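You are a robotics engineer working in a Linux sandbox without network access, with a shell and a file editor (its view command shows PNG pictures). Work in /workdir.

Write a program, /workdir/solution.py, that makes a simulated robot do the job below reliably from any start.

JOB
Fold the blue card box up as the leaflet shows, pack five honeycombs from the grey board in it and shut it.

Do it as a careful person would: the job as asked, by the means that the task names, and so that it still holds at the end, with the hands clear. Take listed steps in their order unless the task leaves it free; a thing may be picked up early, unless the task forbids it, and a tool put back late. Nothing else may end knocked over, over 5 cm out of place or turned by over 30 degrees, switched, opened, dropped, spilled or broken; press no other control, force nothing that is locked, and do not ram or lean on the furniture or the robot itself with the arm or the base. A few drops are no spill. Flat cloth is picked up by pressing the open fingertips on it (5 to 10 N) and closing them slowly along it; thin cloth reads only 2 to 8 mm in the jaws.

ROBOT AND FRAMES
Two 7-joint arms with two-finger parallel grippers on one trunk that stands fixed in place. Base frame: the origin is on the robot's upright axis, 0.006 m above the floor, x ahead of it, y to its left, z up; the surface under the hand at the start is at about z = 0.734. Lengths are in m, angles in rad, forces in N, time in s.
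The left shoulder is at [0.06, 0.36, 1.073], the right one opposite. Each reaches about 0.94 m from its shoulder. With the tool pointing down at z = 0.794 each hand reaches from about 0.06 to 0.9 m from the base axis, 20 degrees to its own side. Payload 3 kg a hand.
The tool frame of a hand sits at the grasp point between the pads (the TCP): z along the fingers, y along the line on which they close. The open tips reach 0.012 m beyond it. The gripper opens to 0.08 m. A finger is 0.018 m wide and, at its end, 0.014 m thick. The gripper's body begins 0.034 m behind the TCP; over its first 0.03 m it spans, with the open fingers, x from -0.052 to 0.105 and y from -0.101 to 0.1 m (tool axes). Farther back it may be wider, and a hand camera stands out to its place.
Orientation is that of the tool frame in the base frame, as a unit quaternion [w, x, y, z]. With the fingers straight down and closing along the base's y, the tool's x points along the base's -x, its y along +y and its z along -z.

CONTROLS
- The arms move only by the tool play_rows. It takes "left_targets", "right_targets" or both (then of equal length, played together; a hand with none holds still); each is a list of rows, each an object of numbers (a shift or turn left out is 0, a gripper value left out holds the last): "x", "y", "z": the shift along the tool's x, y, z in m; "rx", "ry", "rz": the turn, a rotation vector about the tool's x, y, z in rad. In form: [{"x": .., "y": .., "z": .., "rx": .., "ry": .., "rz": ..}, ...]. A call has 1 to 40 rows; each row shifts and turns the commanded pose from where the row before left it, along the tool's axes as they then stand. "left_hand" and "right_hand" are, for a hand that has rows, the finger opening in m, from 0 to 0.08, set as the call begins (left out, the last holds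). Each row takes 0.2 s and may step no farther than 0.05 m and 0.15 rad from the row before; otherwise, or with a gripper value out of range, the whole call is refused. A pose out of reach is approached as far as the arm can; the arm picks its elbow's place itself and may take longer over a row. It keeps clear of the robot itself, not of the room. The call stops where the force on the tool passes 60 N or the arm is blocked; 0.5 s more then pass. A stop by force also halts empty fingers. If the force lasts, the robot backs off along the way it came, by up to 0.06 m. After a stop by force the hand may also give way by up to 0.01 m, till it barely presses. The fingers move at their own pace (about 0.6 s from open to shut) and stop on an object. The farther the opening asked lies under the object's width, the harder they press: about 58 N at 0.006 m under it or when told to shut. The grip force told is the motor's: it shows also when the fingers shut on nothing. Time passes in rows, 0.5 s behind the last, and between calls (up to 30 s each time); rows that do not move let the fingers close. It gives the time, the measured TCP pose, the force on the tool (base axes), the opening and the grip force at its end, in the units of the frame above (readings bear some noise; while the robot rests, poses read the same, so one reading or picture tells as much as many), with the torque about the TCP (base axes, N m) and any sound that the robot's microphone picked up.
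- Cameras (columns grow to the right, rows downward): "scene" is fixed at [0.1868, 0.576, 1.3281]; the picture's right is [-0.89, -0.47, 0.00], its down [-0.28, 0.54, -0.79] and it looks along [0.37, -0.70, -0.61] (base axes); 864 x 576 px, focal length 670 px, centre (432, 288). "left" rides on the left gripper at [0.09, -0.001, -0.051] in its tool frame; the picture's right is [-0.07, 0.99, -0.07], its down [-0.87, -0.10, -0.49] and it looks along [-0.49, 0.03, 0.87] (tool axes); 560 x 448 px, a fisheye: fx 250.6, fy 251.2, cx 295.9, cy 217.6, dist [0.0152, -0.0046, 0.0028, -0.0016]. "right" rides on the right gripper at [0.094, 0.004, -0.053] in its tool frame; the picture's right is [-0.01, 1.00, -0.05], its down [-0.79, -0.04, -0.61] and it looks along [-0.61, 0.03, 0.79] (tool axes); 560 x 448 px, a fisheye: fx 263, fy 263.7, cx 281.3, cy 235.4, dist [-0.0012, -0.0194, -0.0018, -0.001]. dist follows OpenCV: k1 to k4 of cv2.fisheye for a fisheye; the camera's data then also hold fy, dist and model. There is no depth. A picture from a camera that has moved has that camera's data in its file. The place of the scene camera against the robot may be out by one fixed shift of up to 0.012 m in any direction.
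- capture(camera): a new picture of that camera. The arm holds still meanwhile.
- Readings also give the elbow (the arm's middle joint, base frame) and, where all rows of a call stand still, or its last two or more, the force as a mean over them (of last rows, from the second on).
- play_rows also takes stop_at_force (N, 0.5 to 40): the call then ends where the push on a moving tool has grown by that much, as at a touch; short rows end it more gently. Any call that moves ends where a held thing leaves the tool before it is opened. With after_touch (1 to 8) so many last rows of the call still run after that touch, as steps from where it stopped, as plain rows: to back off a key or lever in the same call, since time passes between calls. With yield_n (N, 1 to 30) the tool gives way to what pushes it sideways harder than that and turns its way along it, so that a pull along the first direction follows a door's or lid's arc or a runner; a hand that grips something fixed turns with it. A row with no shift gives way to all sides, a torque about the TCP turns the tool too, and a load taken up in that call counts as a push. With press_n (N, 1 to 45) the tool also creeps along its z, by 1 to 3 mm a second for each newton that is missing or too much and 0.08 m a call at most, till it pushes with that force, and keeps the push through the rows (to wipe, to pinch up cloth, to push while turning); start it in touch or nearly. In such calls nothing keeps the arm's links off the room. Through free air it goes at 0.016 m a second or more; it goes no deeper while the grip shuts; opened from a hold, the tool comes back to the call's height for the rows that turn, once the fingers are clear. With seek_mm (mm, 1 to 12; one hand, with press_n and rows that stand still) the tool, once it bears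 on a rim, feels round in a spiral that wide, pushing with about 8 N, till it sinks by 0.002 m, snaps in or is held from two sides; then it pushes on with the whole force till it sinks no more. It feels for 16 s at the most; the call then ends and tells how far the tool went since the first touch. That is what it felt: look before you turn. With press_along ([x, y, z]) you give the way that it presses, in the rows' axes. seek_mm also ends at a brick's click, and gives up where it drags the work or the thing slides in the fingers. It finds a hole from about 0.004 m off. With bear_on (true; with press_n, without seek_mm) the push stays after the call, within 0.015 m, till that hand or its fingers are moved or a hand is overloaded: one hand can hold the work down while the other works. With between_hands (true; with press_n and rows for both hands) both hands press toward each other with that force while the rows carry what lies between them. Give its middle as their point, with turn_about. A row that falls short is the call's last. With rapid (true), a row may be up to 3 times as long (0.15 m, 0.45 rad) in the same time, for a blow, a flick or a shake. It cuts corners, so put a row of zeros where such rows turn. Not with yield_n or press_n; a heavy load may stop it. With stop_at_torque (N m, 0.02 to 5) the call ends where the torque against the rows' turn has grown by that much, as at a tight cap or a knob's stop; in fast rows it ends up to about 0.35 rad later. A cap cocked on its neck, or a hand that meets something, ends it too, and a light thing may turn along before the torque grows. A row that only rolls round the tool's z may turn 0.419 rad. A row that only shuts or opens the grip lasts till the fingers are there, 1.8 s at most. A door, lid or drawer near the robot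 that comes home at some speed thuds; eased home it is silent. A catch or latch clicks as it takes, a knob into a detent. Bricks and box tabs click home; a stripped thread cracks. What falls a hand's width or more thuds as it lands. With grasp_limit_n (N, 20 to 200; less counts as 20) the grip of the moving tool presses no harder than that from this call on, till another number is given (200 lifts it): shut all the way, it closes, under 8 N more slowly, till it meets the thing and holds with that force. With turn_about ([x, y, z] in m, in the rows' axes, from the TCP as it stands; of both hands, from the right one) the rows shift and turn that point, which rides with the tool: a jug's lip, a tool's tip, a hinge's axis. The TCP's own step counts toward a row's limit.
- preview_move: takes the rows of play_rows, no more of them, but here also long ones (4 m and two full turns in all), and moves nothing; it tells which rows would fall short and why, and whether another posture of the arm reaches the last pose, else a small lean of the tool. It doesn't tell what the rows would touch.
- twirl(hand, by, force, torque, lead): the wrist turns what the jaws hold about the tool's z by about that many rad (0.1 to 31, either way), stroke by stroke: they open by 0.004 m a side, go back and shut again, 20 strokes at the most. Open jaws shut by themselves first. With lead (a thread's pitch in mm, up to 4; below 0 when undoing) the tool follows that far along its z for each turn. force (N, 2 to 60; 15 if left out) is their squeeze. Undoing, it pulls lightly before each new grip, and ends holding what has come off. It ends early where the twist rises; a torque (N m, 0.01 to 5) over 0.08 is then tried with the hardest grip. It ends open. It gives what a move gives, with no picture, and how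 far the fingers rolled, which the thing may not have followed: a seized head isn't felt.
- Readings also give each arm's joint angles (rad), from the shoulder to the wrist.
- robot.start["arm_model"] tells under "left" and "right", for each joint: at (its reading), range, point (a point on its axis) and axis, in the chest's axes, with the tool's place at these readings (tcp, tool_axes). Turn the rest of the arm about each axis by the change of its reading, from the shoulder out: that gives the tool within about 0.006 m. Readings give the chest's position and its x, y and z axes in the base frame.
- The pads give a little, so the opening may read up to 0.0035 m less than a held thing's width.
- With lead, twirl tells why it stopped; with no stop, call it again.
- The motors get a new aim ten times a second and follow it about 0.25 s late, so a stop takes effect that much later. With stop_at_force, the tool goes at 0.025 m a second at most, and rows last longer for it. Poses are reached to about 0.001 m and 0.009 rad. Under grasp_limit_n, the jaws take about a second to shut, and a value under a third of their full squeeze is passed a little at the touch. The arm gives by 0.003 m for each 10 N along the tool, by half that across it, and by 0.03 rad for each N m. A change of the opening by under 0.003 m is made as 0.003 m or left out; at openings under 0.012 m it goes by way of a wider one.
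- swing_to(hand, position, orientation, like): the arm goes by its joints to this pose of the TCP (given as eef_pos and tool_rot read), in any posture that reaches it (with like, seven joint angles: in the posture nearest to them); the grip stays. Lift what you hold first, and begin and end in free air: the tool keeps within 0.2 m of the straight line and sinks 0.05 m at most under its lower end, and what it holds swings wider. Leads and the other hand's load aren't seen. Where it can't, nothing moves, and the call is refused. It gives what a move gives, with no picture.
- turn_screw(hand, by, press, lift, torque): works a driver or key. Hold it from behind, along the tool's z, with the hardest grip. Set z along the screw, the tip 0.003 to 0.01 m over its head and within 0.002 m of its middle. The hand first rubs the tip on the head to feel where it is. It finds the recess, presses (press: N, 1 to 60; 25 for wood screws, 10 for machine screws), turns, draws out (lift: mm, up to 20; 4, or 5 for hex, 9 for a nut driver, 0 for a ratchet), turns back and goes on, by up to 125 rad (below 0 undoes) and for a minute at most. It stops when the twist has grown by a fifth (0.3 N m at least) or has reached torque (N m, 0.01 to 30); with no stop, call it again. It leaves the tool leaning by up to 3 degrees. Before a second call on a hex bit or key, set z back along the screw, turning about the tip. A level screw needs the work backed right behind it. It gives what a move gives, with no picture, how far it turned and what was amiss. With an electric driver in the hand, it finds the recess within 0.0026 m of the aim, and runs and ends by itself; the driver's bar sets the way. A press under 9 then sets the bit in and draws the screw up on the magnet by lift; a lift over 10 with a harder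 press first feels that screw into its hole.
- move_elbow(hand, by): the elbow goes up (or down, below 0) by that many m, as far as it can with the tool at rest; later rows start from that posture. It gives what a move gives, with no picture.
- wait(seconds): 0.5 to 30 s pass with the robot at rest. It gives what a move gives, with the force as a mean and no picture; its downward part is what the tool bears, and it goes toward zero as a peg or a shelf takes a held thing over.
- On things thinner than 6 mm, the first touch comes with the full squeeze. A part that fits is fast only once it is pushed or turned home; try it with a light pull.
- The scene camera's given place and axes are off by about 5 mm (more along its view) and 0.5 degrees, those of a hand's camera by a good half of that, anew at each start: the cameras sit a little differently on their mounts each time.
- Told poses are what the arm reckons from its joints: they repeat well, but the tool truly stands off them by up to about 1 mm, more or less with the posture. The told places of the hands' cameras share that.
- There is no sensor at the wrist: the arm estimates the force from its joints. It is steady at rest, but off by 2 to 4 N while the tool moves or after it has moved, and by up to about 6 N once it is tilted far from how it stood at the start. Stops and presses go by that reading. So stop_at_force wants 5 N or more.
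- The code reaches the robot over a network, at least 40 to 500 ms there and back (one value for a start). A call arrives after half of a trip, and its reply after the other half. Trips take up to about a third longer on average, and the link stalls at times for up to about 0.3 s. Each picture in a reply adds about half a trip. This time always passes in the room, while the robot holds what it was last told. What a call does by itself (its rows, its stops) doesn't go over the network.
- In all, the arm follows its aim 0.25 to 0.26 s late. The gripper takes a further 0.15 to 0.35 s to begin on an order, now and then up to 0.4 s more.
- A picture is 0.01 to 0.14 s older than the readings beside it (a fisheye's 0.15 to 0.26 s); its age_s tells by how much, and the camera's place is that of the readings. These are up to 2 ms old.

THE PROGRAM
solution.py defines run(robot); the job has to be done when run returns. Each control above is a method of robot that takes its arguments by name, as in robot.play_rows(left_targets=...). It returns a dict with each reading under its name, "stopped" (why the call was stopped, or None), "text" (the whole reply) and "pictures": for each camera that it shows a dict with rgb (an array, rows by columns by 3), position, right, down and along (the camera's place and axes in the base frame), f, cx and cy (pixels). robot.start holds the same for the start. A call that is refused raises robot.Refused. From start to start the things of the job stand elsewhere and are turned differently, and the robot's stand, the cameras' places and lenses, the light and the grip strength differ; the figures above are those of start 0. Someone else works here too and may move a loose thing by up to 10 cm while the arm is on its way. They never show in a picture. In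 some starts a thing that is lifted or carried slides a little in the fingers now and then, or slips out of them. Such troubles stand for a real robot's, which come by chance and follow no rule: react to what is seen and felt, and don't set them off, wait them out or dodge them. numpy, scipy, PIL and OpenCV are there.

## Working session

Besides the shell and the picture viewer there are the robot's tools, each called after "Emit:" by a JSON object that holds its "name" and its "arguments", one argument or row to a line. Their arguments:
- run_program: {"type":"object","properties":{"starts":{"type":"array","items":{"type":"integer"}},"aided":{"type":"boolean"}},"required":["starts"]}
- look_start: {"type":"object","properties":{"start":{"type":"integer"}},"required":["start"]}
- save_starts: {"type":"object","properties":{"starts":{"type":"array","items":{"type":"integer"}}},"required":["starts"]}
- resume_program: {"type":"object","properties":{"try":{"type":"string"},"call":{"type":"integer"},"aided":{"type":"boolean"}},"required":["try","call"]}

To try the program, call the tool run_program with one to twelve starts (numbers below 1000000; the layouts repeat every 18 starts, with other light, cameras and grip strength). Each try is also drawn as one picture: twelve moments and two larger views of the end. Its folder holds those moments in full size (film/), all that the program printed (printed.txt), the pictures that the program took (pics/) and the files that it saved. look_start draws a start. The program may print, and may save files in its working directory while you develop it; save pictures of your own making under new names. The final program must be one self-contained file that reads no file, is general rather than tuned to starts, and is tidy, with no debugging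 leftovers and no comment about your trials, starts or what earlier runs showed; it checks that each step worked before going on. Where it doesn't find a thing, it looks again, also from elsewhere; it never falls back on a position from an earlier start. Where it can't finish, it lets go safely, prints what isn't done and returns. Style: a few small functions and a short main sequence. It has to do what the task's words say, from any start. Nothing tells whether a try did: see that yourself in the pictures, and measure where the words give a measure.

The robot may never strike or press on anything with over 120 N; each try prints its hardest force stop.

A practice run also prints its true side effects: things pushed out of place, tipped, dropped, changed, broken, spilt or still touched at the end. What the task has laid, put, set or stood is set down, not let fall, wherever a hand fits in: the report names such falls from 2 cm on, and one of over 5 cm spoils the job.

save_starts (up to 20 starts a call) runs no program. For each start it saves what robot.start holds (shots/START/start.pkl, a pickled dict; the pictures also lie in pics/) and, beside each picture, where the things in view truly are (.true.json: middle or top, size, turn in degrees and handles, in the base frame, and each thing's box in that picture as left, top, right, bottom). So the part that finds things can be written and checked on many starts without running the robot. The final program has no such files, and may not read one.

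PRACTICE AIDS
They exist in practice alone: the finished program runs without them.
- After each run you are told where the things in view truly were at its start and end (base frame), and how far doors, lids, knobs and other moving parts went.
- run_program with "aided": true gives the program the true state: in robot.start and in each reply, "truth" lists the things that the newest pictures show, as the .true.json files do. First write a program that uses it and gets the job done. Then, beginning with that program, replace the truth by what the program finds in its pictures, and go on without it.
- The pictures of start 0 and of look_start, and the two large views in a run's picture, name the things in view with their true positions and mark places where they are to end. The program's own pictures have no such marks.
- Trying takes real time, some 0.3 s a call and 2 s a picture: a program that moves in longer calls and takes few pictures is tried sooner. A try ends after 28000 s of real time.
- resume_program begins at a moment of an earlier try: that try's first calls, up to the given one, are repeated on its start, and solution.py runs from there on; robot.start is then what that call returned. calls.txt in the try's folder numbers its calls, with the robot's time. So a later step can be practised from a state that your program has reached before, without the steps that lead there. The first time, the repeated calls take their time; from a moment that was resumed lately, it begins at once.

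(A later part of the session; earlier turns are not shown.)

```bash
cd /workdir && ls && cat lib.py
```

```text
M.pkl
__pycache__
ana.py
dv.py
geo.py
kin.py
lg.py
lib.py
off.py
pics
runs
s2.py
shots
show.py
solution.py
start0
steps.py
t1.py
t10.py
t11.py
t12.py
t13.py
t14.py
t2.py
t3.py
t4.py
t5.py
t6.py
t7.py
t8.py
t9.py
v
import numpy as np, cv2, pickle, kin
from scipy.spatial.transform import Rotation as Rot
np.set_printoptions(precision=1,suppress=True,linewidth=200)
HANDS=('left','right')
def pose(p,R=np.eye(3)):
    T=np.eye(4);T[:3,:3]=R;T[:3,3]=p;return T
def turn(axis,deg): return Rot.from_rotvec(np.radians(deg)*np.asarray(axis,float)).as_matrix()
def heading(deg): return np.array([np.cos(np.radians(deg)),np.sin(np.radians(deg)),0])
Z=np.array([0,0,1.])
def att(cam,lean=0,to=None):
    x=heading(cam);R=np.column_stack([x,np.cross(-Z,x),-Z])
    return turn(np.cross(Z,heading(cam if to is None else to)),lean)@R
def at(p,R,point=(0,0,12)):
    return pose(np.asarray(p,float)-R@np.asarray(point,float),R)
def blend(A,B,s):
    r=Rot.from_matrix(A[:3,:3].T@B[:3,:3]).as_rotvec()
    return pose(A[:3,3]*(1-s)+B[:3,3]*s,A[:3,:3]@Rot.from_rotvec(r*s).as_matrix())
def gap(A,B):
    return np.linalg.norm(A[:3,3]-B[:3,3]),Rot.from_matrix(A[:3,:3].T@B[:3,:3]).magnitude()
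SH={'left side':'LS','right side':'RS','back wall':'BW','front wall':'FW','wall top':'WT','inner wall':'IW','lid':'LID','lid flap':'FLAP','left lid wing':'LW','right lid wing':'RW','left back ear':'LBE','right back ear':'RBE','left front ear':'LFE','right front ear':'RFE'}
class Bot:
    """all in mm; poses are given in frame self.F"""
    def __init__(s,robot):
        s.robot=robot;s.r=dict(robot.start);s.F=np.eye(4);s.aim={h:s.meas(h) for h in HANDS};s.shots=[];s.arms={h:kin.Arm(s.r if 'arm_model' in s.r else pickle.load(open('/workdir/shots/11/start.pkl','rb')),h) for h in HANDS};s.log=[]
    def meas(s,h):
        return pose(np.array(s.r[h+'_eef_pos'])*1000,Rot.from_quat(s.r[h+'_tool_rot'],scalar_first=True).as_matrix())
    def now(s,h): return np.linalg.inv(s.F)@s.meas(h)
    def cmd(s,h): return np.linalg.inv(s.F)@s.aim[h]
    def force(s,h): return s.F[:3,:3].T@np.array(s.r[h+'_ft_force'])
    def sync(s,*hs):
        for h in hs or HANDS: s.aim[h]=s.meas(h)
    def go(s,paths,step=40,width={},ang=.14,**kw):
        paths={h:[s.aim[h]]+[s.F@T for T in np.reshape(p,(-1,4,4))] for h,p in paths.items()}
        n=max(map(len,paths.values()))
        for p in paths.values(): p+= [p[-1]]*(n-len(p))
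        fine={h:[p[0]] for h,p in paths.items()}
        for i in range(n-1):
            k=max(int(np.ceil(max(d/step,a/ang,1e-3))) for d,a in (gap(p[i],p[i+1]) for p in paths.values()))
            for h,p in paths.items(): fine[h]+=[blend(p[i],p[i+1],(j+1)/k) for j in range(k)]
        N=len(next(iter(fine.values())))-1
        q={h:s.r[h+'_joint angles'] for h in HANDS};cs=[];es=[]
        for i in sorted({*range(3,N,3),N}):
            for h in fine:q[h],e=s.arms[h].ik(fine[h][i],q[h]);es.append(e)
            cs.append(kin.clearance(s.arms,q))
        if min(cs)[0]<10 or max(es)>2:print('  close',s.r['t'],min(cs),round(max(es)))
        for i in range(0,N,40):
            a=dict(kw)
            for h,p in fine.items():
                rows=[]
                for A,B in zip(p[i:i+40],p[i+1:i+41]):
                    D=np.linalg.inv(A)@B
                    rows.append(dict(zip(('x','y','z','rx','ry','rz'),map(float,np.r_[D[:3,3]/1000,Rot.from_matrix(D[:3,:3]).as_rotvec()]))))
                a[h+'_targets']=rows;s.aim[h]=B
                if h in width:a[h+'_hand']=width[h]/1000
            s.r=s.robot.play_rows(**a)
            ex={k:v for k,v in s.r.items() if not any(w in k for w in('eef','tool_rot','ft_force','torque','width','gripper_force','joint','elbow','chest','text','truth','pictures','stopped','mean force','still press','stops so far')) and k!='t'}
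            if ex: print('  extra',ex)
            s.log.append((dict(s.r),dict(s.aim)));c=kin.clearance(s.arms,{h:s.r[h+'_joint angles'] for h in HANDS})
            if any('out of reach' in k for k in ex):s.sync(*paths);return False
            if s.r['stopped']:
                if 'as much as was asked' not in s.r['stopped']: print('  STOP',s.r['t'],s.r['stopped'][:110])
                s.sync(*paths);return False
        return True
    def shift(s,h,d,**kw): return s.go({h:pose(d)@s.cmd(h)},**kw)
    def touch(s,h,depth=30,f=6):
        s.shift(h,[0,0,-depth],step=3,stop_at_force=f)
    def snap(s,*cams):
        for c in cams or ['scene']:
            r=s.robot.capture(camera=c);s.shots.append(r['pictures'][c]);s.truth=r.get('truth')
        return r['pictures'][c]
    def true_box(s):
        T={t['name'][14:]:t for t in s.truth if t['name'].startswith('blue')}
        b=T[''];c=np.array(b['centre'])*1000;yaw=b['yaw']
        return pose(c-[0,0,1.5],turn(Z,yaw)),{SH[k]:t['now'] for k,t in T.items() if 'now' in t},b['tilt']
    def tell(s,tag,*cams):
        s.snap(*cams);B,A,tilt=s.true_box();D=np.linalg.inv(s.F)@B
        print(len(s.shots)-1,tag,'box',D[:3,3],round(np.degrees(np.arctan2(D[1,0],D[0,0]))),tilt,' '.join(f'{k}={A[k]:.0f}' for k in getattr(s,'ks',SH.values()) if abs(A.get(k,0))>.5),'F',*np.r_[s.force('left'),s.force('right')].round().astype(int))
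    def frame(s,z=None):
        s.snap();s.shots.pop();s.F=s.true_box()[0]
        if z is not None:s.F[2,3]=z
    def done(s): pickle.dump(s.log,open('log.pkl','wb'));pickle.dump((s.shots,s.F),open('shots.pkl','wb'))
    def hold(s,h,n=15):
        d=s.aim[h][:3,:3].T@-Z
        s.go({h:[s.cmd(h)]*4},press_n=n,bear_on=True,press_along=list(map(float,d)));s.sync(h)
    def A(s):
        s.truth=s.r['truth'];return s.true_box()[1]
    def frame(s,z=None):
        s.A();s.F=s.true_box()[0]
        if z is not None:s.F[2,3]=z
    def tell(s,tag,*cams):
        if cams:s.snap(*cams)
        A=s.A();B,A,tilt=s.true_box();D=np.linalg.inv(s.F)@B
        print(len(s.shots)-1 if cams else '',tag,'box',D[:3,3],round(np.degrees(np.arctan2(D[1,0],D[0,0]))),tilt,' '.join(f'{k}={A[k]:.0f}' for k in getattr(s,'ks',SH.values()) if abs(A.get(k,0))>.5),'F',*np.r_[s.force('left'),s.force('right')].round().astype(int))
    def hold(s,h,n=15):
        d=np.array([60,360*(1 if h=='left' else -1),0])-s.aim[h][:3,3]*[1,1,0];d=.3*d/np.linalg.norm(d)-Z
        d=s.aim[h][:3,:3].T@d/np.linalg.norm(d)
        s.go({h:[s.cmd(h)]*4},press_n=n,bear_on=True,press_along=list(map(float,d)));s.sync(h)
    def wait(s,t): s.r=s.robot.wait(seconds=t)
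    def dev(s,h): return s.now(h)[:3,3]-s.cmd(h)[:3,3]
    def swing(s,h,T,like=(-.8,1.2,1.3,2.3,-1.45,1.15,-.2)):
        T=s.F@T
        s.r=s.robot.swing_to(hand=h,position=list(map(float,T[:3,3]/1000)),orientation=list(map(float,Rot.from_matrix(T[:3,:3]).as_quat(scalar_first=True))),like=list(like));s.aim[h]=T
        print('swing',s.r['t'],s.r['stopped'],gap(T,s.meas(h)))

    def A(s):
        s.truth=s.r['truth'];return {SH[t['name'][14:]]:t['now'] for t in s.truth if 'now' in t and t['name'].startswith('blue')}
```

```bash
cd /workdir && cat steps.py && echo ------------- && cat s2.py && echo ------------ && cat solution.py
```

```text
from lib import *
H={-1:'left',1:'right'}
def out(s): return 270+90*s
def pin(b,s,n=28,p=(40,0)):
    h=H[s];R=att(out(s),12)
    b.go({h:[at([s*p[0],p[1],75],R),at([s*p[0],p[1],12],R)]},width={h:0},step=25)
    b.touch(h);b.hold(h,n);b.frame(b.F[2,3])
def unpin(b,s):
    h=H[s]
    b.shift(h,[0,0,20],step=8);b.sync(h)
    b.go({h:[pose([0,0,55])@b.cmd(h),at([s*130,0,80],att(out(s),10))]})
def side(b,s,A=150):
    h=H[s];P=np.array([0,14*s,12.]);Q=np.array([-9,0,12.])
    def arc(a):
        k=np.interp(a,[65,105],[0,1]);r=np.interp(a,[55,90],[41,34]);c,n=heading(a)[:2]
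        return at([s*(81.5+r*c),0,r*n],att(270+90*s*k,np.interp(a,[10,60],[0,15]),out(s)),P*(1-k)+Q*k)
    b.go({h:[pose([10*s,0,75])@arc(0),pose([10*s,0,10])@arc(0)]},width={h:0})
    b.touch(h);b.F[2,3]+=b.now(h)[2,3]-12
    b.go({h:[pose([10*s,0,0])@arc(0),arc(0)]},step=3)
    b.go({h:[arc(a) for a in range(5,126,5)]},step=5)
    for a in range(130,A+1,5):b.go({h:arc(a)},step=3)
    b.wait(7)
    b.go({h:[arc(125),arc(105),at([s*100,0,36],att(out(s),15),Q),at([s*105,0,75],att(out(s),12),Q)]},step=12);b.tell('free')
def ear(b,s,e,E=100,S=-35):
    h=H[s];R=att(out(s)+25*s*e,14)
    def arc(a,z=14):
        c,n=heading(a)[:2];r=np.interp(a,[10,95],[50,39]);return at([s*(85-r*n),e*(73.3+r*c),z],R)
    b.go({h:[arc(S,75),arc(S)]},step=25)
    o=[]
    for a in range(-20,E+1,20):
        ok=b.go({h:[arc(a-10),arc(a)]},step=10);A=b.A();k='LR'[s>0];o.append((a,round(A[k+'S']),round(A[k+'FB'[e>0]+'E']),round(np.linalg.norm(b.force(h)))))
        if not ok:break
    b.wait(4)
    b.go({h:[arc(E-25),arc(E-50,25),arc(E-50,75)]},step=15);b.tell('free')
def pin2(b,h,p,R,n=33,top=90):
    b.go({h:[at([*p,top],R),at([*p,14],R)]},width={h:0},step=25)
    b.go({h:at([*p,4],R)},step=3);b.hold(h,n);b.frame(b.F[2,3]);b.tell('pin');print(b.now(h)[:3,3])
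def rep(b,h,*ks):
    A=b.A();return '('+' '.join(str(round(A.get(k,-99))) for k in ks)+' F%d,%d,%d)'%tuple(b.force(h))
def front(b,s=1):
    h=H[s];W=33;P=np.array([0,-s*(14+W/2),12.]);R=lambda l,o=10:turn([0,1,0],s*o)@att(out(s),l,270)
    def arc(a):
        r=np.interp(a,[0,15,65,92],[91.5,92,91,84]);c,n=heading(a)[:2];k=np.interp(a,[5,50],[0,1])
        return at([0,-76.5-r*c,r*n],R(20*k,10*k),P)
    def over(a):
        c,n=heading(a)[:2];r=np.interp(a,[0,90],[43,36]);return at([0,-73+r*c,48+r*n],R(np.interp(a,[0,30],[12,20])),P)
    b.go({h:[pose([0,-10,90])@arc(0),pose([0,-10,10])@arc(0)]},width={h:W})
    b.go({h:[pose([0,-10,0])@arc(0),arc(0),arc(10),arc(5),pose([0,-9,0])@arc(3),pose([0,-9,0])@arc(0),arc(0)]},step=3)
    ks='FW','WT','IW','LS','LFE'
    for a in range(15,91,15):
        if not b.go({h:[arc(a-10),arc(a-5),arc(a)]},step=5):return
    for a in range(75,29,-15):
        if not b.go({h:over(a)},step=4):return
        print(a,rep(b,h,*ks),end='')
    print()
    Q=np.array([0,-s*W/2,12.])
    for v,z,l in (-49,56,20),(-46,48,20),(-48,60,20),(-57,60,20),(-52,53,20),(-47.5,45,20),(-46.5,35,10),(-48.5,25,0),(-48.5,14,0):
        if not b.go({h:at([0,v,z],R(l),Q)},step=3):return
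        print(z,rep(b,h,*ks),end='')
        if b.force(h)[2]>30:return
    b.snap(h)
def carry(b,way,k=1):
    S={H[k]:(np.array([89*k,-147.5,0]),np.array([k,-1,0])*.7,k),H[-k]:(np.array([-116.5*k,139.5,0]),np.array([-k,.45,0]),-k)}
    G=lambda h,d,z:at(S[h][0]+d*S[h][1]+z*Z,att(out(S[h][2])))
    b.go({h:[G(h,10,70),G(h,10,8)] for h in S},width={h:0 for h in S});z={}
    for h in S:b.touch(h);z[h]=b.now(h)[2,3]-12+.5;b.go({h:G(h,10,z[h])})
    print(z);b.go({h:G(h,0,z[h]) for h in S},step=4)
    b.F[2,3]+=np.mean(list(z.values()))-.5;m=np.mean(list(z.values()))-.5
    P=[np.eye(4)]+[np.linalg.inv(b.F)@pose([x,y,b.F[2,3]],turn(Z,a)) for x,y,a in way]
    P=[blend(A,B,t) for A,B in zip(P,P[1:]) for t in np.linspace(0,1,2+int(gap(A,B)[1]/.06))[1:]]
    b.go({h:[T@G(h,0,z[h]-m) for T in P] for h in S},step=15);b.F=b.F@P[-1]
    b.go({h:[G(h,8,2),G(h,10,30),G(h,10,90)] for h in S},step=15);b.tell('carried')
def crease(b,h,c,d,L,A,cams,key):
    """panel of width L on hinge through c, pointing to heading d; cams: camera heading for lift and for push"""
    D=heading(d);y=np.sign(att(cams[0])[:,1]@-D);P=np.array([0,14*y,12.]);Q=np.array([-9,0,12.]) if cams[1]!=cams[0] else P
    def arc(a):
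        k=np.interp(a,[65,105],[0,1]);r=np.interp(a,[55,90],[L-3.5,L-9]);cs,n=heading(a)[:2]
        return at(np.r_[c,0]+D*r*cs+Z*r*n,att(cams[0]*(1-k)+cams[1]*k,np.interp(a,[10,60],[0,14]),d),P*(1-k)+Q*k)
    O=pose(D*10)
    b.go({h:[pose(Z*75)@O@arc(0),pose(Z*10)@O@arc(0)]},width={h:0})
    b.touch(h);b.F[2,3]+=b.now(h)[2,3]-12
    b.go({h:[O@arc(0),arc(0)]},step=3)
    for a in range(30,A+1,25):b.go({h:[arc(k) for k in range(a-20,a+1,5)]},step=5);print(a,rep(b,h,key),end='')
    b.wait(8)
    b.go({h:[arc(125),arc(105),pose(D*22+Z*5)@arc(105),pose(D*25+Z*50)@arc(105)]},step=12);b.tell('free')
def lift(b,h,z=60):
    b.shift(h,[0,0,22],step=8);b.sync(h);b.shift(h,[0,0,z])
-------------
from lib import *
from steps import pin2,rep,lift
def fold(b,h,c,d,L,A,cams,key,secs=8,o=9):
    D=heading(d);y=np.sign(att(cams[0])[:,1]@-D);P=np.array([0,14*y,12.]);Q=np.array([-9,0,12.]) if cams[1]!=cams[0] else P;c=np.r_[c,0.]
    def arc(a,r=None):
        k=np.interp(a,[65,105],[0,1]);r=r or np.interp(a,[50,85],[L-4.5,L-8]);cs,n=heading(a)[:2]
        return at(c+D*r*cs+Z*r*n,att(cams[0]*(1-k)+cams[1]*k,np.interp(a,[10,50],[0,14]),d),P*(1-k)+Q*k)
    assert b.go({h:[pose(Z*70)@arc(0,L+o),pose(Z*8)@arc(0,L+o)]},width={h:0})
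    b.touch(h);c[2]=b.now(h)[2,3]-12
    b.go({h:[arc(0,L+o),arc(0,L-5)]},step=3)
    e=(b.now(h)[:3,3]-arc(0,L)[:3,3])@D;print('edge',round(e,1),'z',round(c[2],1),b.force(h));c+=e*D
    b.go({h:arc(0)},step=3)
    for a in range(25,A+24,25):b.go({h:[arc(min(k,A)) for k in range(a-20,a+1,5)]},step=5);print(a,rep(b,h,key),end='')
    b.wait(secs)
    b.go({h:[arc(A*.85),arc(A*.65),arc(A*.45),pose(D*15+Z*60)@arc(A*.45)]},step=12);b.tell('free')
def drag(b,x,y,a):
    h='right';G=lambda z:at([0,-73.2,z],att(0))
    assert b.go({h:[G(80),G(25)]},width={h:40},step=20)
    b.go({h:[G(25)]*5},width={h:0},grasp_limit_n=200)
    P=np.linalg.inv(b.F)@pose([x,y,b.F[2,3]],turn(Z,a))
    assert b.go({h:[blend(np.eye(4),P,t)@G(26) for t in np.linspace(0,1,20)]},step=20);b.F=b.F@P
    b.go({h:[G(25)]*3},width={h:40});b.go({h:G(90)});b.tell('dragged')
def shut(b):
    b.ks='BW','LID','FLAP','LW','RW'
    A=lambda v,z,l:at([0,v,z],att(180,l,90),(0,-14,12))
    B=lambda v,z:at([0,v,z],att(270,15),(-9,0,12))
    def go(t,p,step=8):
        assert b.go(p,step=step,width={h:0 for h in p});b.tell(t)
    go('ready',{'left':[A(275,230,10),A(275,45,30)],'right':[B(-90,100),B(-90,25)]},25)
    go('stop',{'right':B(-79,25)})
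    for v in 170,120,100,79:go(v,{'left':A(v,42,30)})
    for l in 21,12:go(l,{'left':A(79,40,l)})
    go('B off',{'right':[B(-120,30),B(-115,85)]},15)
    go('flat',{'left':A(79,39,0)});b.snap('right')
    def F(g,a=24): return B(76.5-143*heading(a)[0]-37.5*heading(g)[0]-1.5,46.5+143*heading(a)[1]-37.5*heading(g)[1]-9)
    for g in 30,50,70,90:go(g,{'right':[F(g-10),F(g)]},5)
    go('in',{'left':A(79,21,0),'right':B(-66,56)},3)
    go('in2',{'left':A(79,14,0),'right':B(-85,60)},3)
    go('down',{'left':A(79,3,0),'right':B(-100,90)},3)
    go('off',{'left':[A(95,25,0),A(130,120,0)]},15)
    b.wait(20);b.tell('20s','right','scene')
def tuck(b):
    h='left';G=lambda v,z=12:at([0,v,z],att(90,10))
    assert b.go({h:[G(115,75),G(115)]},width={h:74},step=25)
    for v in 80,70,60,52,46:b.go({h:G(v)},step=5);print(v,rep(b,h,'LBE','RBE','LS','RS'),end='')
    b.wait(7);b.go({h:[G(100),G(100,80)]},step=12);b.tell('tucked')
def rise(b):
    h='left'
    def arc(a,r=184):
        k=np.interp(a,[50,90],[0,1]);c,n=heading(a)[:2]
        return at([0,76.5+r*c,r*n],att(180-90*k,14,90),np.array([-9*k,-14*(1-k),12]))
    assert b.go({h:[pose(Z*60)@arc(3,225),arc(3,225)]},width={h:0},step=25)
    b.go({h:arc(2.7,185)},step=4);print(rep(b,h,'BW','LID','FLAP'))
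    for a in 6,10,20,40,60,75,90:b.go({h:[arc(a-3),arc(a)]},step=6);print(a,rep(b,h,'BW','LID','FLAP'),end='')
    b.wait(7);b.go({h:[arc(70),arc(50),arc(42,230),pose(Z*80)@arc(42,230)]},step=15);b.tell('up','left')
def rise(b):
    h='left';arc=lambda a,r=189.5:at([42,76.5+r*heading(a)[0],1.5+r*heading(a)[1]],att(180),(0,0,19))
    assert b.go({h:[pose([0,8,60])@arc(0),pose([0,8,0])@arc(0),arc(0,188)]},width={h:50},step=20)
    b.go({h:[arc(0,188)]*4},width={h:0});print(b.r['left_width'],rep(b,h,'BW','LID','FLAP'))
    for a in 10,20,30,45,60,75,88:b.go({h:[arc(a-5),arc(a)]},step=8);print(a,rep(b,h,'BW','LID','FLAP','RBE'),end='')
    b.wait(7);b.go({h:[arc(a) for a in(80,70,60,52)]},step=15);b.go({h:[arc(52)]*2},width={h:60});b.go({h:[pose([0,-12,45])@arc(52),at([0,150,260],att(180))]},step=15);b.tell('up','left')
------------
import sys;sys.path.insert(0,'/workdir')
from s2 import *
def run(robot):
  b=Bot(robot);b.frame(743.2)
  try:
    lift(b,'right');pin2(b,'right',(-35,-42),att(270,4),40)
    rise(b)
    lift(b,'right');b.tell('raised','right');print(b.r['t']);b.frame(743.2)
    assert b.A()['BW']>40
    shut(b)
  finally:b.done()
```

```bash
cd /workdir && cat dv.py show.py ana.py kin.py t14.py; ls runs | tail -8; ls runs/040*
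```

```text
import json,numpy as np,pickle,cv2
def load(i): return pickle.load(open(f'shots/{i}/start.pkl','rb'))
def truth(i):
    T={}
    for c in ['scene','left','right']:
        for t in json.load(open(f'shots/{i}/pics/000_{c}.true.json'))['things']:
            T[(t['name'],tuple(t.get('centre',[0])))]=t
    return list(T.values())
def project(cam,P):
    P=np.asarray(P,float)
    q=(P-np.array(cam['position']))@np.array([cam['right'],cam['down'],cam['along']]).T
    if 'dist' in cam:
        r=np.hypot(q[...,0],q[...,1])+1e-12;th=np.arctan2(r,q[...,2]);k=cam['dist']
        s=th*(1+k[0]*th**2+k[1]*th**4+k[2]*th**6+k[3]*th**8)/r
    else: s=1/np.maximum(q[...,2],1e-6)
    return np.stack([cam['cx']+cam['f']*s*q[...,0],cam['cy']+cam.get('fy',cam['f'])*s*q[...,1]],-1)
def top(cam,x0,x1,y0,y1,z,res):
    X,Y=np.meshgrid(np.arange(x1,x0,-res),np.arange(y1,y0,-res),indexing='ij')
    uv=project(cam,np.stack([X,Y,X*0+z],-1)).astype(np.float32)
    return cv2.remap(np.asarray(cam['rgb']),uv[...,0],uv[...,1],cv2.INTER_LINEAR)
def save(n,im): cv2.imwrite('v/'+n+'.png',im[...,::-1] if im.ndim==3 else im)
def grid(ims,n):
    ims=list(ims)
    while len(ims)%n: ims.append(ims[0]*0)
    return np.vstack([np.hstack(ims[i:i+n]) for i in range(0,len(ims),n)])
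import sys,glob,os
from dv import *
run=sorted(glob.glob('runs/*'),key=os.path.getmtime)[-1]
S,F=pickle.load(open(run+'/shots.pkl','rb'))
idx=[int(a) for a in sys.argv[1:]] or range(len(S))
L=[];n=2 if len(idx)<=4 else 3 if len(idx)<=9 else 4
W=1320//n;H=W*4//5
for i in idx:
    c=S[i];im=c['rgb']
    if 'dist' not in c:
        p=F[:3,3]/1000+F[:3,1]*.03+[0,0,.05];u,v=project(c,p);r=c['f']*.21/np.linalg.norm(p-c['position']);k=W/2/r
        im=cv2.warpAffine(im,np.array([[k,0,W/2-k*u],[0,k,H/2-k*v]]),(W,H),flags=cv2.INTER_CUBIC)
    else: im=cv2.resize(im,(W,H),interpolation=cv2.INTER_CUBIC)
    im=(255*(im/255.)**.7).astype(np.uint8)
    cv2.putText(im,str(i),(5,20),0,.7,(255,0,255),2);L.append(im)
save('a',grid(L,n));print(run)
from lib import *
U=lambda v:v/np.linalg.norm(v,axis=-1,keepdims=True)
dot=lambda a,b:(a*b).sum(-1,keepdims=True)
def arm(h,T,sw=50):
    g=1 if h=='left' else -1;S=np.array([60,360*g,1073.]);t=lambda *p:T[:,:3,:3]@np.array(p,float)+T[:,:3,3];z=T[:,:3,2];P=t(0,0,-207);E=S+0*P
    for _ in range(8):
        o=U(E-P-z*dot(E-P,z));W=P+88*o;d=np.linalg.norm(W-S,axis=1,keepdims=True);n=(W-S)/d;up=U(Z-n*n[:,2:]);side=np.cross(up,n)*g
        a=(326.6**2-392.8**2+d*d)/(2*d);r=np.sqrt(np.maximum(326.6**2-a*a,0));k=up*np.cos(np.radians(sw))+side*np.sin(np.radians(sw));E=S+n*a+k*r
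        El=E;f=U(W-E);E=E+82*U(k-f*dot(k,f))
    f=U(W-E);y=np.cross(z,o)*-g
    y=y*np.sign(dot(y,-side))if 0 else y
    C=[(W-384*f,W-215*f,58,3),(W-190*f+55*y,W+90*y,38,5),(W-10*y,W+85*y,52,3),(W,P,48,3),(t(0,0,-250),t(0,0,-135),47,4),(t(0,62,-125),t(0,62,-125),34,1),(t(0,-74,-88),t(0,74,-88),33,7),(t(0,-82,-55),t(0,82,-55),22,8),(t(60,0,-80),t(102,0,-62),24,2),(t(0,0,-25),t(0,0,0),20,2)]
    B=np.stack([a+(b-a)*k for a,b,r,n in C for k in np.linspace(0,1,n)],1);R=np.array([r for a,b,r,n in C for k in range(n)])
    x=T[:,:3,0];q7=np.degrees(np.arctan2(dot(np.cross(-o,x),-z)*g,dot(-o,x)))[:,0]  # camera vs forearm heading, + = own side
    m7=np.abs((q7+45+180)%360-180)-17
    return B.astype(np.float32),R.astype(np.float32),np.minimum(d[:,0]-295,690-d[:,0]),m7
def margin(FR,h,path,hold,sw=50):
    g=HANDS[h=='left'];B,R,m,m7=arm(g,FR@hold,sw);c=np.full(len(FR),999.)
    for T in path:
        A,_,n,n7=arm(h,FR@T,sw);m=np.minimum(m,n);m7=np.minimum(m7,n7)
        D=np.sqrt(np.maximum((A*A).sum(-1)[:,:,None]+(B*B).sum(-1)[:,None]-2*A@B.transpose(0,2,1),0));c=np.minimum(c,(D-R-R[:,None]).min((1,2)))
    return np.stack([c,m,m7],1)
def frames(L): return np.array([pose([x,y,742],turn(Z,a)) for x,y,a in L])
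def arcs(c,d,L,A,cams,lean=14):
    D=heading(d);y=np.sign(att(cams[0])[:,1]@-D);P=np.array([0,14*y,12.]);Q=np.array([-9,0,12.]) if cams[1]!=cams[0] else P;c=np.r_[c,0.]
    def arc(a,r=None):
        k=np.interp(a,[65,105],[0,1]);r=r or np.interp(a,[50,85],[L-4.5,L-8]);cs,n=heading(a)[:2]
        return at(c+D*r*cs+Z*r*n,att(cams[0]*(1-k)+cams[1]*k,np.interp(a,[10,50],[0,lean]),d),P*(1-k)+Q*k)
    return [arc(0,L+9)]+[arc(a) for a in (40,65,80,105,A)]
if __name__=='__main__':
    FR=frames(((490,100,0),(490,100,15),(450,200,20),(600,50,10),(520,0,10)))
    for T in at([0,149,3],att(270,10)),at([-30,149,3],att(270,18,240)):print(margin(FR,'left',arcs((77.2,236),0,37.3,150,(90,90)),T).T)
import numpy as np
from scipy.spatial.transform import Rotation as Rot
def skew(a): return np.array([[0,-a[2],a[1]],[a[2],0,-a[0]],[-a[1],a[0],0]])
class Arm:
    def __init__(s,start,h):
        s.h=h;m=start['arm_model'][h];c=np.array(start['chest position'])*1000
        s.q0=np.array(m['at']);s.lim=np.array(m['range']);s.p=np.array(m['point'])*1000+c
        s.a=np.array(m['axis']);s.a/=np.linalg.norm(s.a,axis=1)[:,None];s.K=[skew(a) for a in s.a]
        s.tcp=np.array(m['tcp'])*1000+c;s.R=Rot.from_matrix(np.array(m['tool_axes']).T).as_matrix()
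    def fk(s,q):
        R=np.eye(3);t=np.zeros(3);P=[];A=[]
        for i in range(7):
            P.append(R@s.p[i]+t);A.append(R@s.a[i]);d=q[i]-s.q0[i];K=s.K[i]
            R=R@(np.eye(3)+np.sin(d)*K+(1-np.cos(d))*K@K);t=P[-1]-R@s.p[i]
        T=np.eye(4);T[:3,:3]=R@s.R;T[:3,3]=R@s.tcp+t
        return T,np.array(P),np.array(A)
    def ik(s,T,q,n=15):
        q=np.array(q,float)
        for _ in range(n):
            F,P,A=s.fk(q);e=np.r_[(T[:3,3]-F[:3,3])/1000,.3*Rot.from_matrix(T[:3,:3]@F[:3,:3].T).as_rotvec()]
            if np.linalg.norm(e)<1e-4:break
            J=np.vstack([np.cross(A,F[:3,3]-P).T/1000,.3*A.T])
            for _ in range(2):
                d=J.T@np.linalg.solve(J@J.T+1e-4*np.eye(6),e)
                J[:,((q+d<s.lim[:,0])|(q+d>s.lim[:,1]))]=0
            q=np.clip(q+d*min(1,.3/max(abs(d).max(),1e-9)),*s.lim.T)
        return q,np.linalg.norm(e)*1000
    def balls(s,q):
        T,P,A=s.fk(q);w=P[4];y=A[5]*(-1 if s.h=='left' else 1);f=A[4]*np.sign(A[4]@(w-P[3]));t=lambda *p:(T@np.r_[p,1])[:3]
        C=[('upper',P[1],P[2],62),('elbow',P[3]-55*A[3],P[3]+55*A[3],60),('fore',w-384*f,w-215*f,58),('plate',w-190*f+55*y,w+90*y,38),('wrist',w-10*y,w+85*y,52),
           ('l6',w,t(0,0,-207),48),('l7',t(0,0,-250),t(0,0,-135),47),('bump',t(0,0,-125),t(0,62,-125),34),('hand',t(0,-74,-88),t(0,74,-88),33),('palm',t(0,-82,-55),t(0,82,-55),22),
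           ('cam',t(30,0,-90),t(102,0,-62),24),('fing',t(0,-8,-25),t(0,8,-25),18),('tip',t(0,-5,1),t(0,5,1),11)]
        B=[];N=[]
        for n,a,b,r in C:
            for k in np.linspace(0,1,int(np.linalg.norm(a-b)/(.5*r))+2):B.append(np.r_[a+(b-a)*k,r]);N.append(n)
        return np.array(B),N
def clearance(arms,qs):
    (A,na),(B,nb)=[arms[h].balls(qs[h]) for h in ('left','right')]
    D=np.linalg.norm(A[:,None,:3]-B[None,:,:3],axis=2)-A[:,None,3]-B[None,:,3]
    i,j=np.unravel_index(D.argmin(),D.shape);return round(D[i,j]),na[i],nb[j]
exec(open('t11.py').read().split('V={}')[0].replace('[-100,-80,-60,-40,-20,0,20]','[-55,-45,-35,-25,-15,-5,5,15]'))
def show(t,s):
    print(t);s=s.reshape(len(YAW),len(Y),len(X))
    for i in range(len(X))[::-1]:print(X[i],'  '.join(''.join('.' if v<0 else str(min(9,int(v//10))) for v in s[a,::-1,i]) for a in range(len(YAW))))
def ear2(s,e,W=42):
    R=att(90*e,10)
    def arc(a,z=11):
        c,n=heading(a)[:2];r=42;return at([s*(85-r*n-W/2),e*(73.3+r*c+9*n),z],R)
    return [arc(a) for a in (-40,0,50,100)]
HL,HR=at([-40,48,3],att(135,11)),at([40,-48,3],att(315,11));HR2=at([0,150,3],att(270,18,255))
P1={'LS':('left',arcs((-81.5,45),180,45,150,(90,180)),HR),'RS':('right',arcs((81.5,-45),0,45,150,(270,360)),HL),'LB':('left',ear2(-1,1),HR),'RB':('left',ear2(1,1),HR),'LF':('right',ear2(-1,-1),HL),'RF':('right',ear2(1,-1),HL),'F':('right',front(1),HL)}
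P2={'LW':('left',arcs((-77.2,236),180,37.3,150,(90,90)),HR2),'RW':('left',arcs((77.2,236),0,37.3,150,(90,90)),HR2),'FL':('left',arcs((0,264.5),90,37.5,110,(180,90)),HR2)}
print(YAW,Y[::-1])
for P in P1,P2:
    M={k:margin(FR,*v) for k,v in P.items()};m=np.min(list(M.values()),0);r=np.minimum(m[:,1],m[:,2]*3)
    show('reach',r);show('clear',np.where(r>0,m[:,0],-1));print({k:v[r>0].min(0).round().tolist() for k,v in M.items()})
033_start11
034_start11
035_start11
036_start11
037_start11
038_start11
039_start11
040_start11
calls.txt
film
film.png
log.pkl
pics
printed.txt
shots.pkl
solution.py
```

View /workdir/start0/pics/000_scene.png

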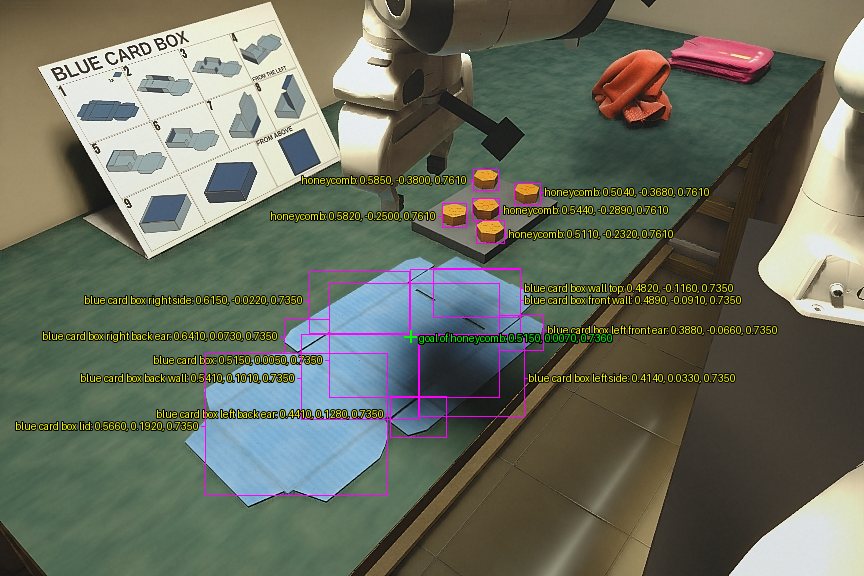

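```bash
cd /workdir && cat runs/040_start11/printed.txt | head -60; tail -32 runs/040_start11/calls.txt | cut -c1-150; python show.py; cat shots/0/pics/000_scene.true.json | head -c 5000
```

```text
 pin box [ 0.   0.  -0.7] 0 0 LS=90 RS=90 FW=89 WT=85 IW=94 FLAP=65 LBE=85 RBE=80 F 0 0 1 2 0 41
[-34.2 -40.2  14.8]
0.0028 (-99 0 90 F1,1,1)
10 (-99 5 78 -99 F0,-2,-2)20 (-99 8 68 -99 F0,-3,-2)30 (22 11 57 -99 F-3,-4,-2)45 (36 12 42 -99 F-2,-2,-5)60 (54 8 28 -99 F-2,-1,-6)75 (69 8 13 -99 F-1,0,-6)88 (82 7 1 -99 F-3,1,-6)0 up box [ 0.9  1.1 -0.7] 0 0 LS=90 RS=89 BW=40 FW=89 WT=85 IW=94 FLAP=32 RW=90 LBE=85 RBE=84 F 1 -1 0 2 2 41
1 raised box [-1.6 -3.2 -0.7] 0 0 LS=90 RS=89 BW=38 FW=89 WT=85 FLAP=32 RW=90 LBE=85 RBE=84 F 1 0 -1 1 -1 1
480.6
Traceback (most recent call last):
  File "solution.py", line 9, in run
    assert b.A()['BW']>40
           ^^^^^^^^^^^^^^
AssertionError
187 410.3 s play_rows
188 412.4 s play_rows
189 413.4 s play_rows
190 415.3 s play_rows
191 417.2 s play_rows
192 419.4 s play_rows
193 422.3 s play_rows
194 424.3 s play_rows
195 426.1 s wait
196 430.8 s play_rows
197 432.3 s play_rows
198 433.5 s play_rows
199 436.8 s play_rows
200 438.4 s play_rows
201 440.1 s play_rows
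202 442.7 s play_rows
203 445.2 s play_rows
204 447.2 s play_rows
205 449.2 s play_rows
206 451.3 s play_rows
207 453.7 s play_rows
208 456.2 s play_rows
209 458.6 s play_rows
210 460.9 s play_rows
211 468.7 s wait
212 471.6 s play_rows
213 474.5 s play_rows
214 477.5 s play_rows
215 477.8 s capture
216 479.4 s play_rows
217 480.6 s play_rows
218 481.0 s capture
runs/040_start11
{"time_s": 0.0, "things": [{"name": "blue card box", "centre": [0.515, 0.005, 0.735], "size": [0.163, 0.153, 0.003], "yaw": -15.0, "tilt": 0, "foot_top_z": [0.733, 0.736], "box": [329, 283, 499, 397]}, {"name": "honeycomb", "centre": [0.504, -0.368, 0.761], "size": [0.038, 0.043, 0.018], "yaw": 69.0, "tilt": 0, "foot_top_z": [0.752, 0.77], "box": [514, 183, 540, 204]}, {"name": "blue card box inside", "top": [0.515, 0.007, 0.736], "size": [0.136, 0.116], "yaw": -15.0}, {"name": "honeycomb", "centre": [0.582, -0.25, 0.761], "size": [0.038, 0.043, 0.018], "yaw": -99.0, "tilt": 0, "foot_top_z": [0.752, 0.77], "box": [442, 203, 466, 227]}, {"name": "honeycomb", "centre": [0.511, -0.232, 0.761], "size": [0.038, 0.043, 0.018], "yaw": 166.0, "tilt": 0, "foot_top_z": [0.752, 0.77], "box": [476, 220, 504, 243]}, {"name": "honeycomb", "centre": [0.585, -0.38, 0.761], "size": [0.038, 0.043, 0.018], "yaw": -52.0, "tilt": 0, "foot_top_z": [0.752, 0.77], "box": [473, 169, 498, 190]}, {"name": "honeycomb", "centre": [0.544, -0.289, 0.761], "size": [0.038, 0.043, 0.018], "yaw": -133.0, "tilt": 0, "foot_top_z": [0.752, 0.77], "box": [472, 198, 499, 220]}, {"name": "blue card box left side", "centre": [0.414, 0.033, 0.735], "moves": "turns", "axis": [0.26, 0.96, 0.0], "pivot": [0.436, 0.027, 0.735], "now": 0.0, "shut_open": [90.0, 0.0], "box": [419, 335, 524, 416]}, {"name": "blue card box back wall", "centre": [0.541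, 0.101, 0.735], "moves": "turns", "axis": [0.96, -0.26, 0.0], "pivot": [0.535, 0.079, 0.735], "now": -0.0, "shut_open": [90.0, 0.0], "box": [301, 334, 418, 419]}, {"name": "blue card box left back ear", "centre": [0.441, 0.128, 0.735], "handles": [[0.454, 0.144, 0.735]], "moves": "turns", "axis": [0.96, -0.26, 0.0], "pivot": [0.433, 0.103, 0.735], "now": 0.0, "shut_open": [90.0, 0.0], "box": [390, 396, 446, 437]}, {"name": "blue card box front wall", "centre": [0.489, -0.091, 0.735], "moves": "turns", "axis": [-0.96, 0.26, 0.0], "pivot": [0.495, -0.069, 0.735], "now": -0.0, "shut_open": [90.0, 0.0], "box": [410, 269, 520, 334]}, {"name": "blue card box left front ear", "centre": [0.388, -0.066, 0.735], "handles": [[0.391, -0.09, 0.735]], "moves": "turns", "axis": [-0.96, 0.26, 0.0], "pivot": [0.395, -0.038, 0.735], "now": -0.0, "shut_open": [90.0, 0.0], "box": [499, 315, 543, 350]}, {"name": "blue card box right side", "centre": [0.615, -0.022, 0.735], "moves": "turns", "axis": [-0.26, -0.96, 0.0], "pivot": [0.593, -0.016, 0.735], "now": 0.0, "shut_open": [90.0, 0.0], "box": [309, 271, 409, 333]}, {"name": "blue card box right back ear", "centre": [0.641, 0.073, 0.735], "handles": [[0.642, 0.092, 0.735]], "moves": "turns", "axis": [0.96, -0.26, 0.0], "pivot": [0.635, 0.048, 0.735], "now": 0.0, "shut_open": [90.0, 0.0], "box": [284, 319, 329, 353]}, {"name": "blue card box wall top", "centre": [0.482, -0.116, 0.735], "moves": "turns", "axis": [-0.96, 0.26, 0.0], "pivot": [0.483, -0.112, 0.735], "now": -0.0, "shut_open": [90.0, 0.0], "box": [433, 268, 520, 317]}, {"name": "blue card box lid", "centre": [0.566, 0.192, 0.735], "moves": "turns", "axis": [0.96, -0.26, 0.0], "pivot": [0.547, 0.122, 0.735], "now": 0.0, "shut_open": [90.0, 0.0], "box": [205, 353, 387, 495]}]}
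```

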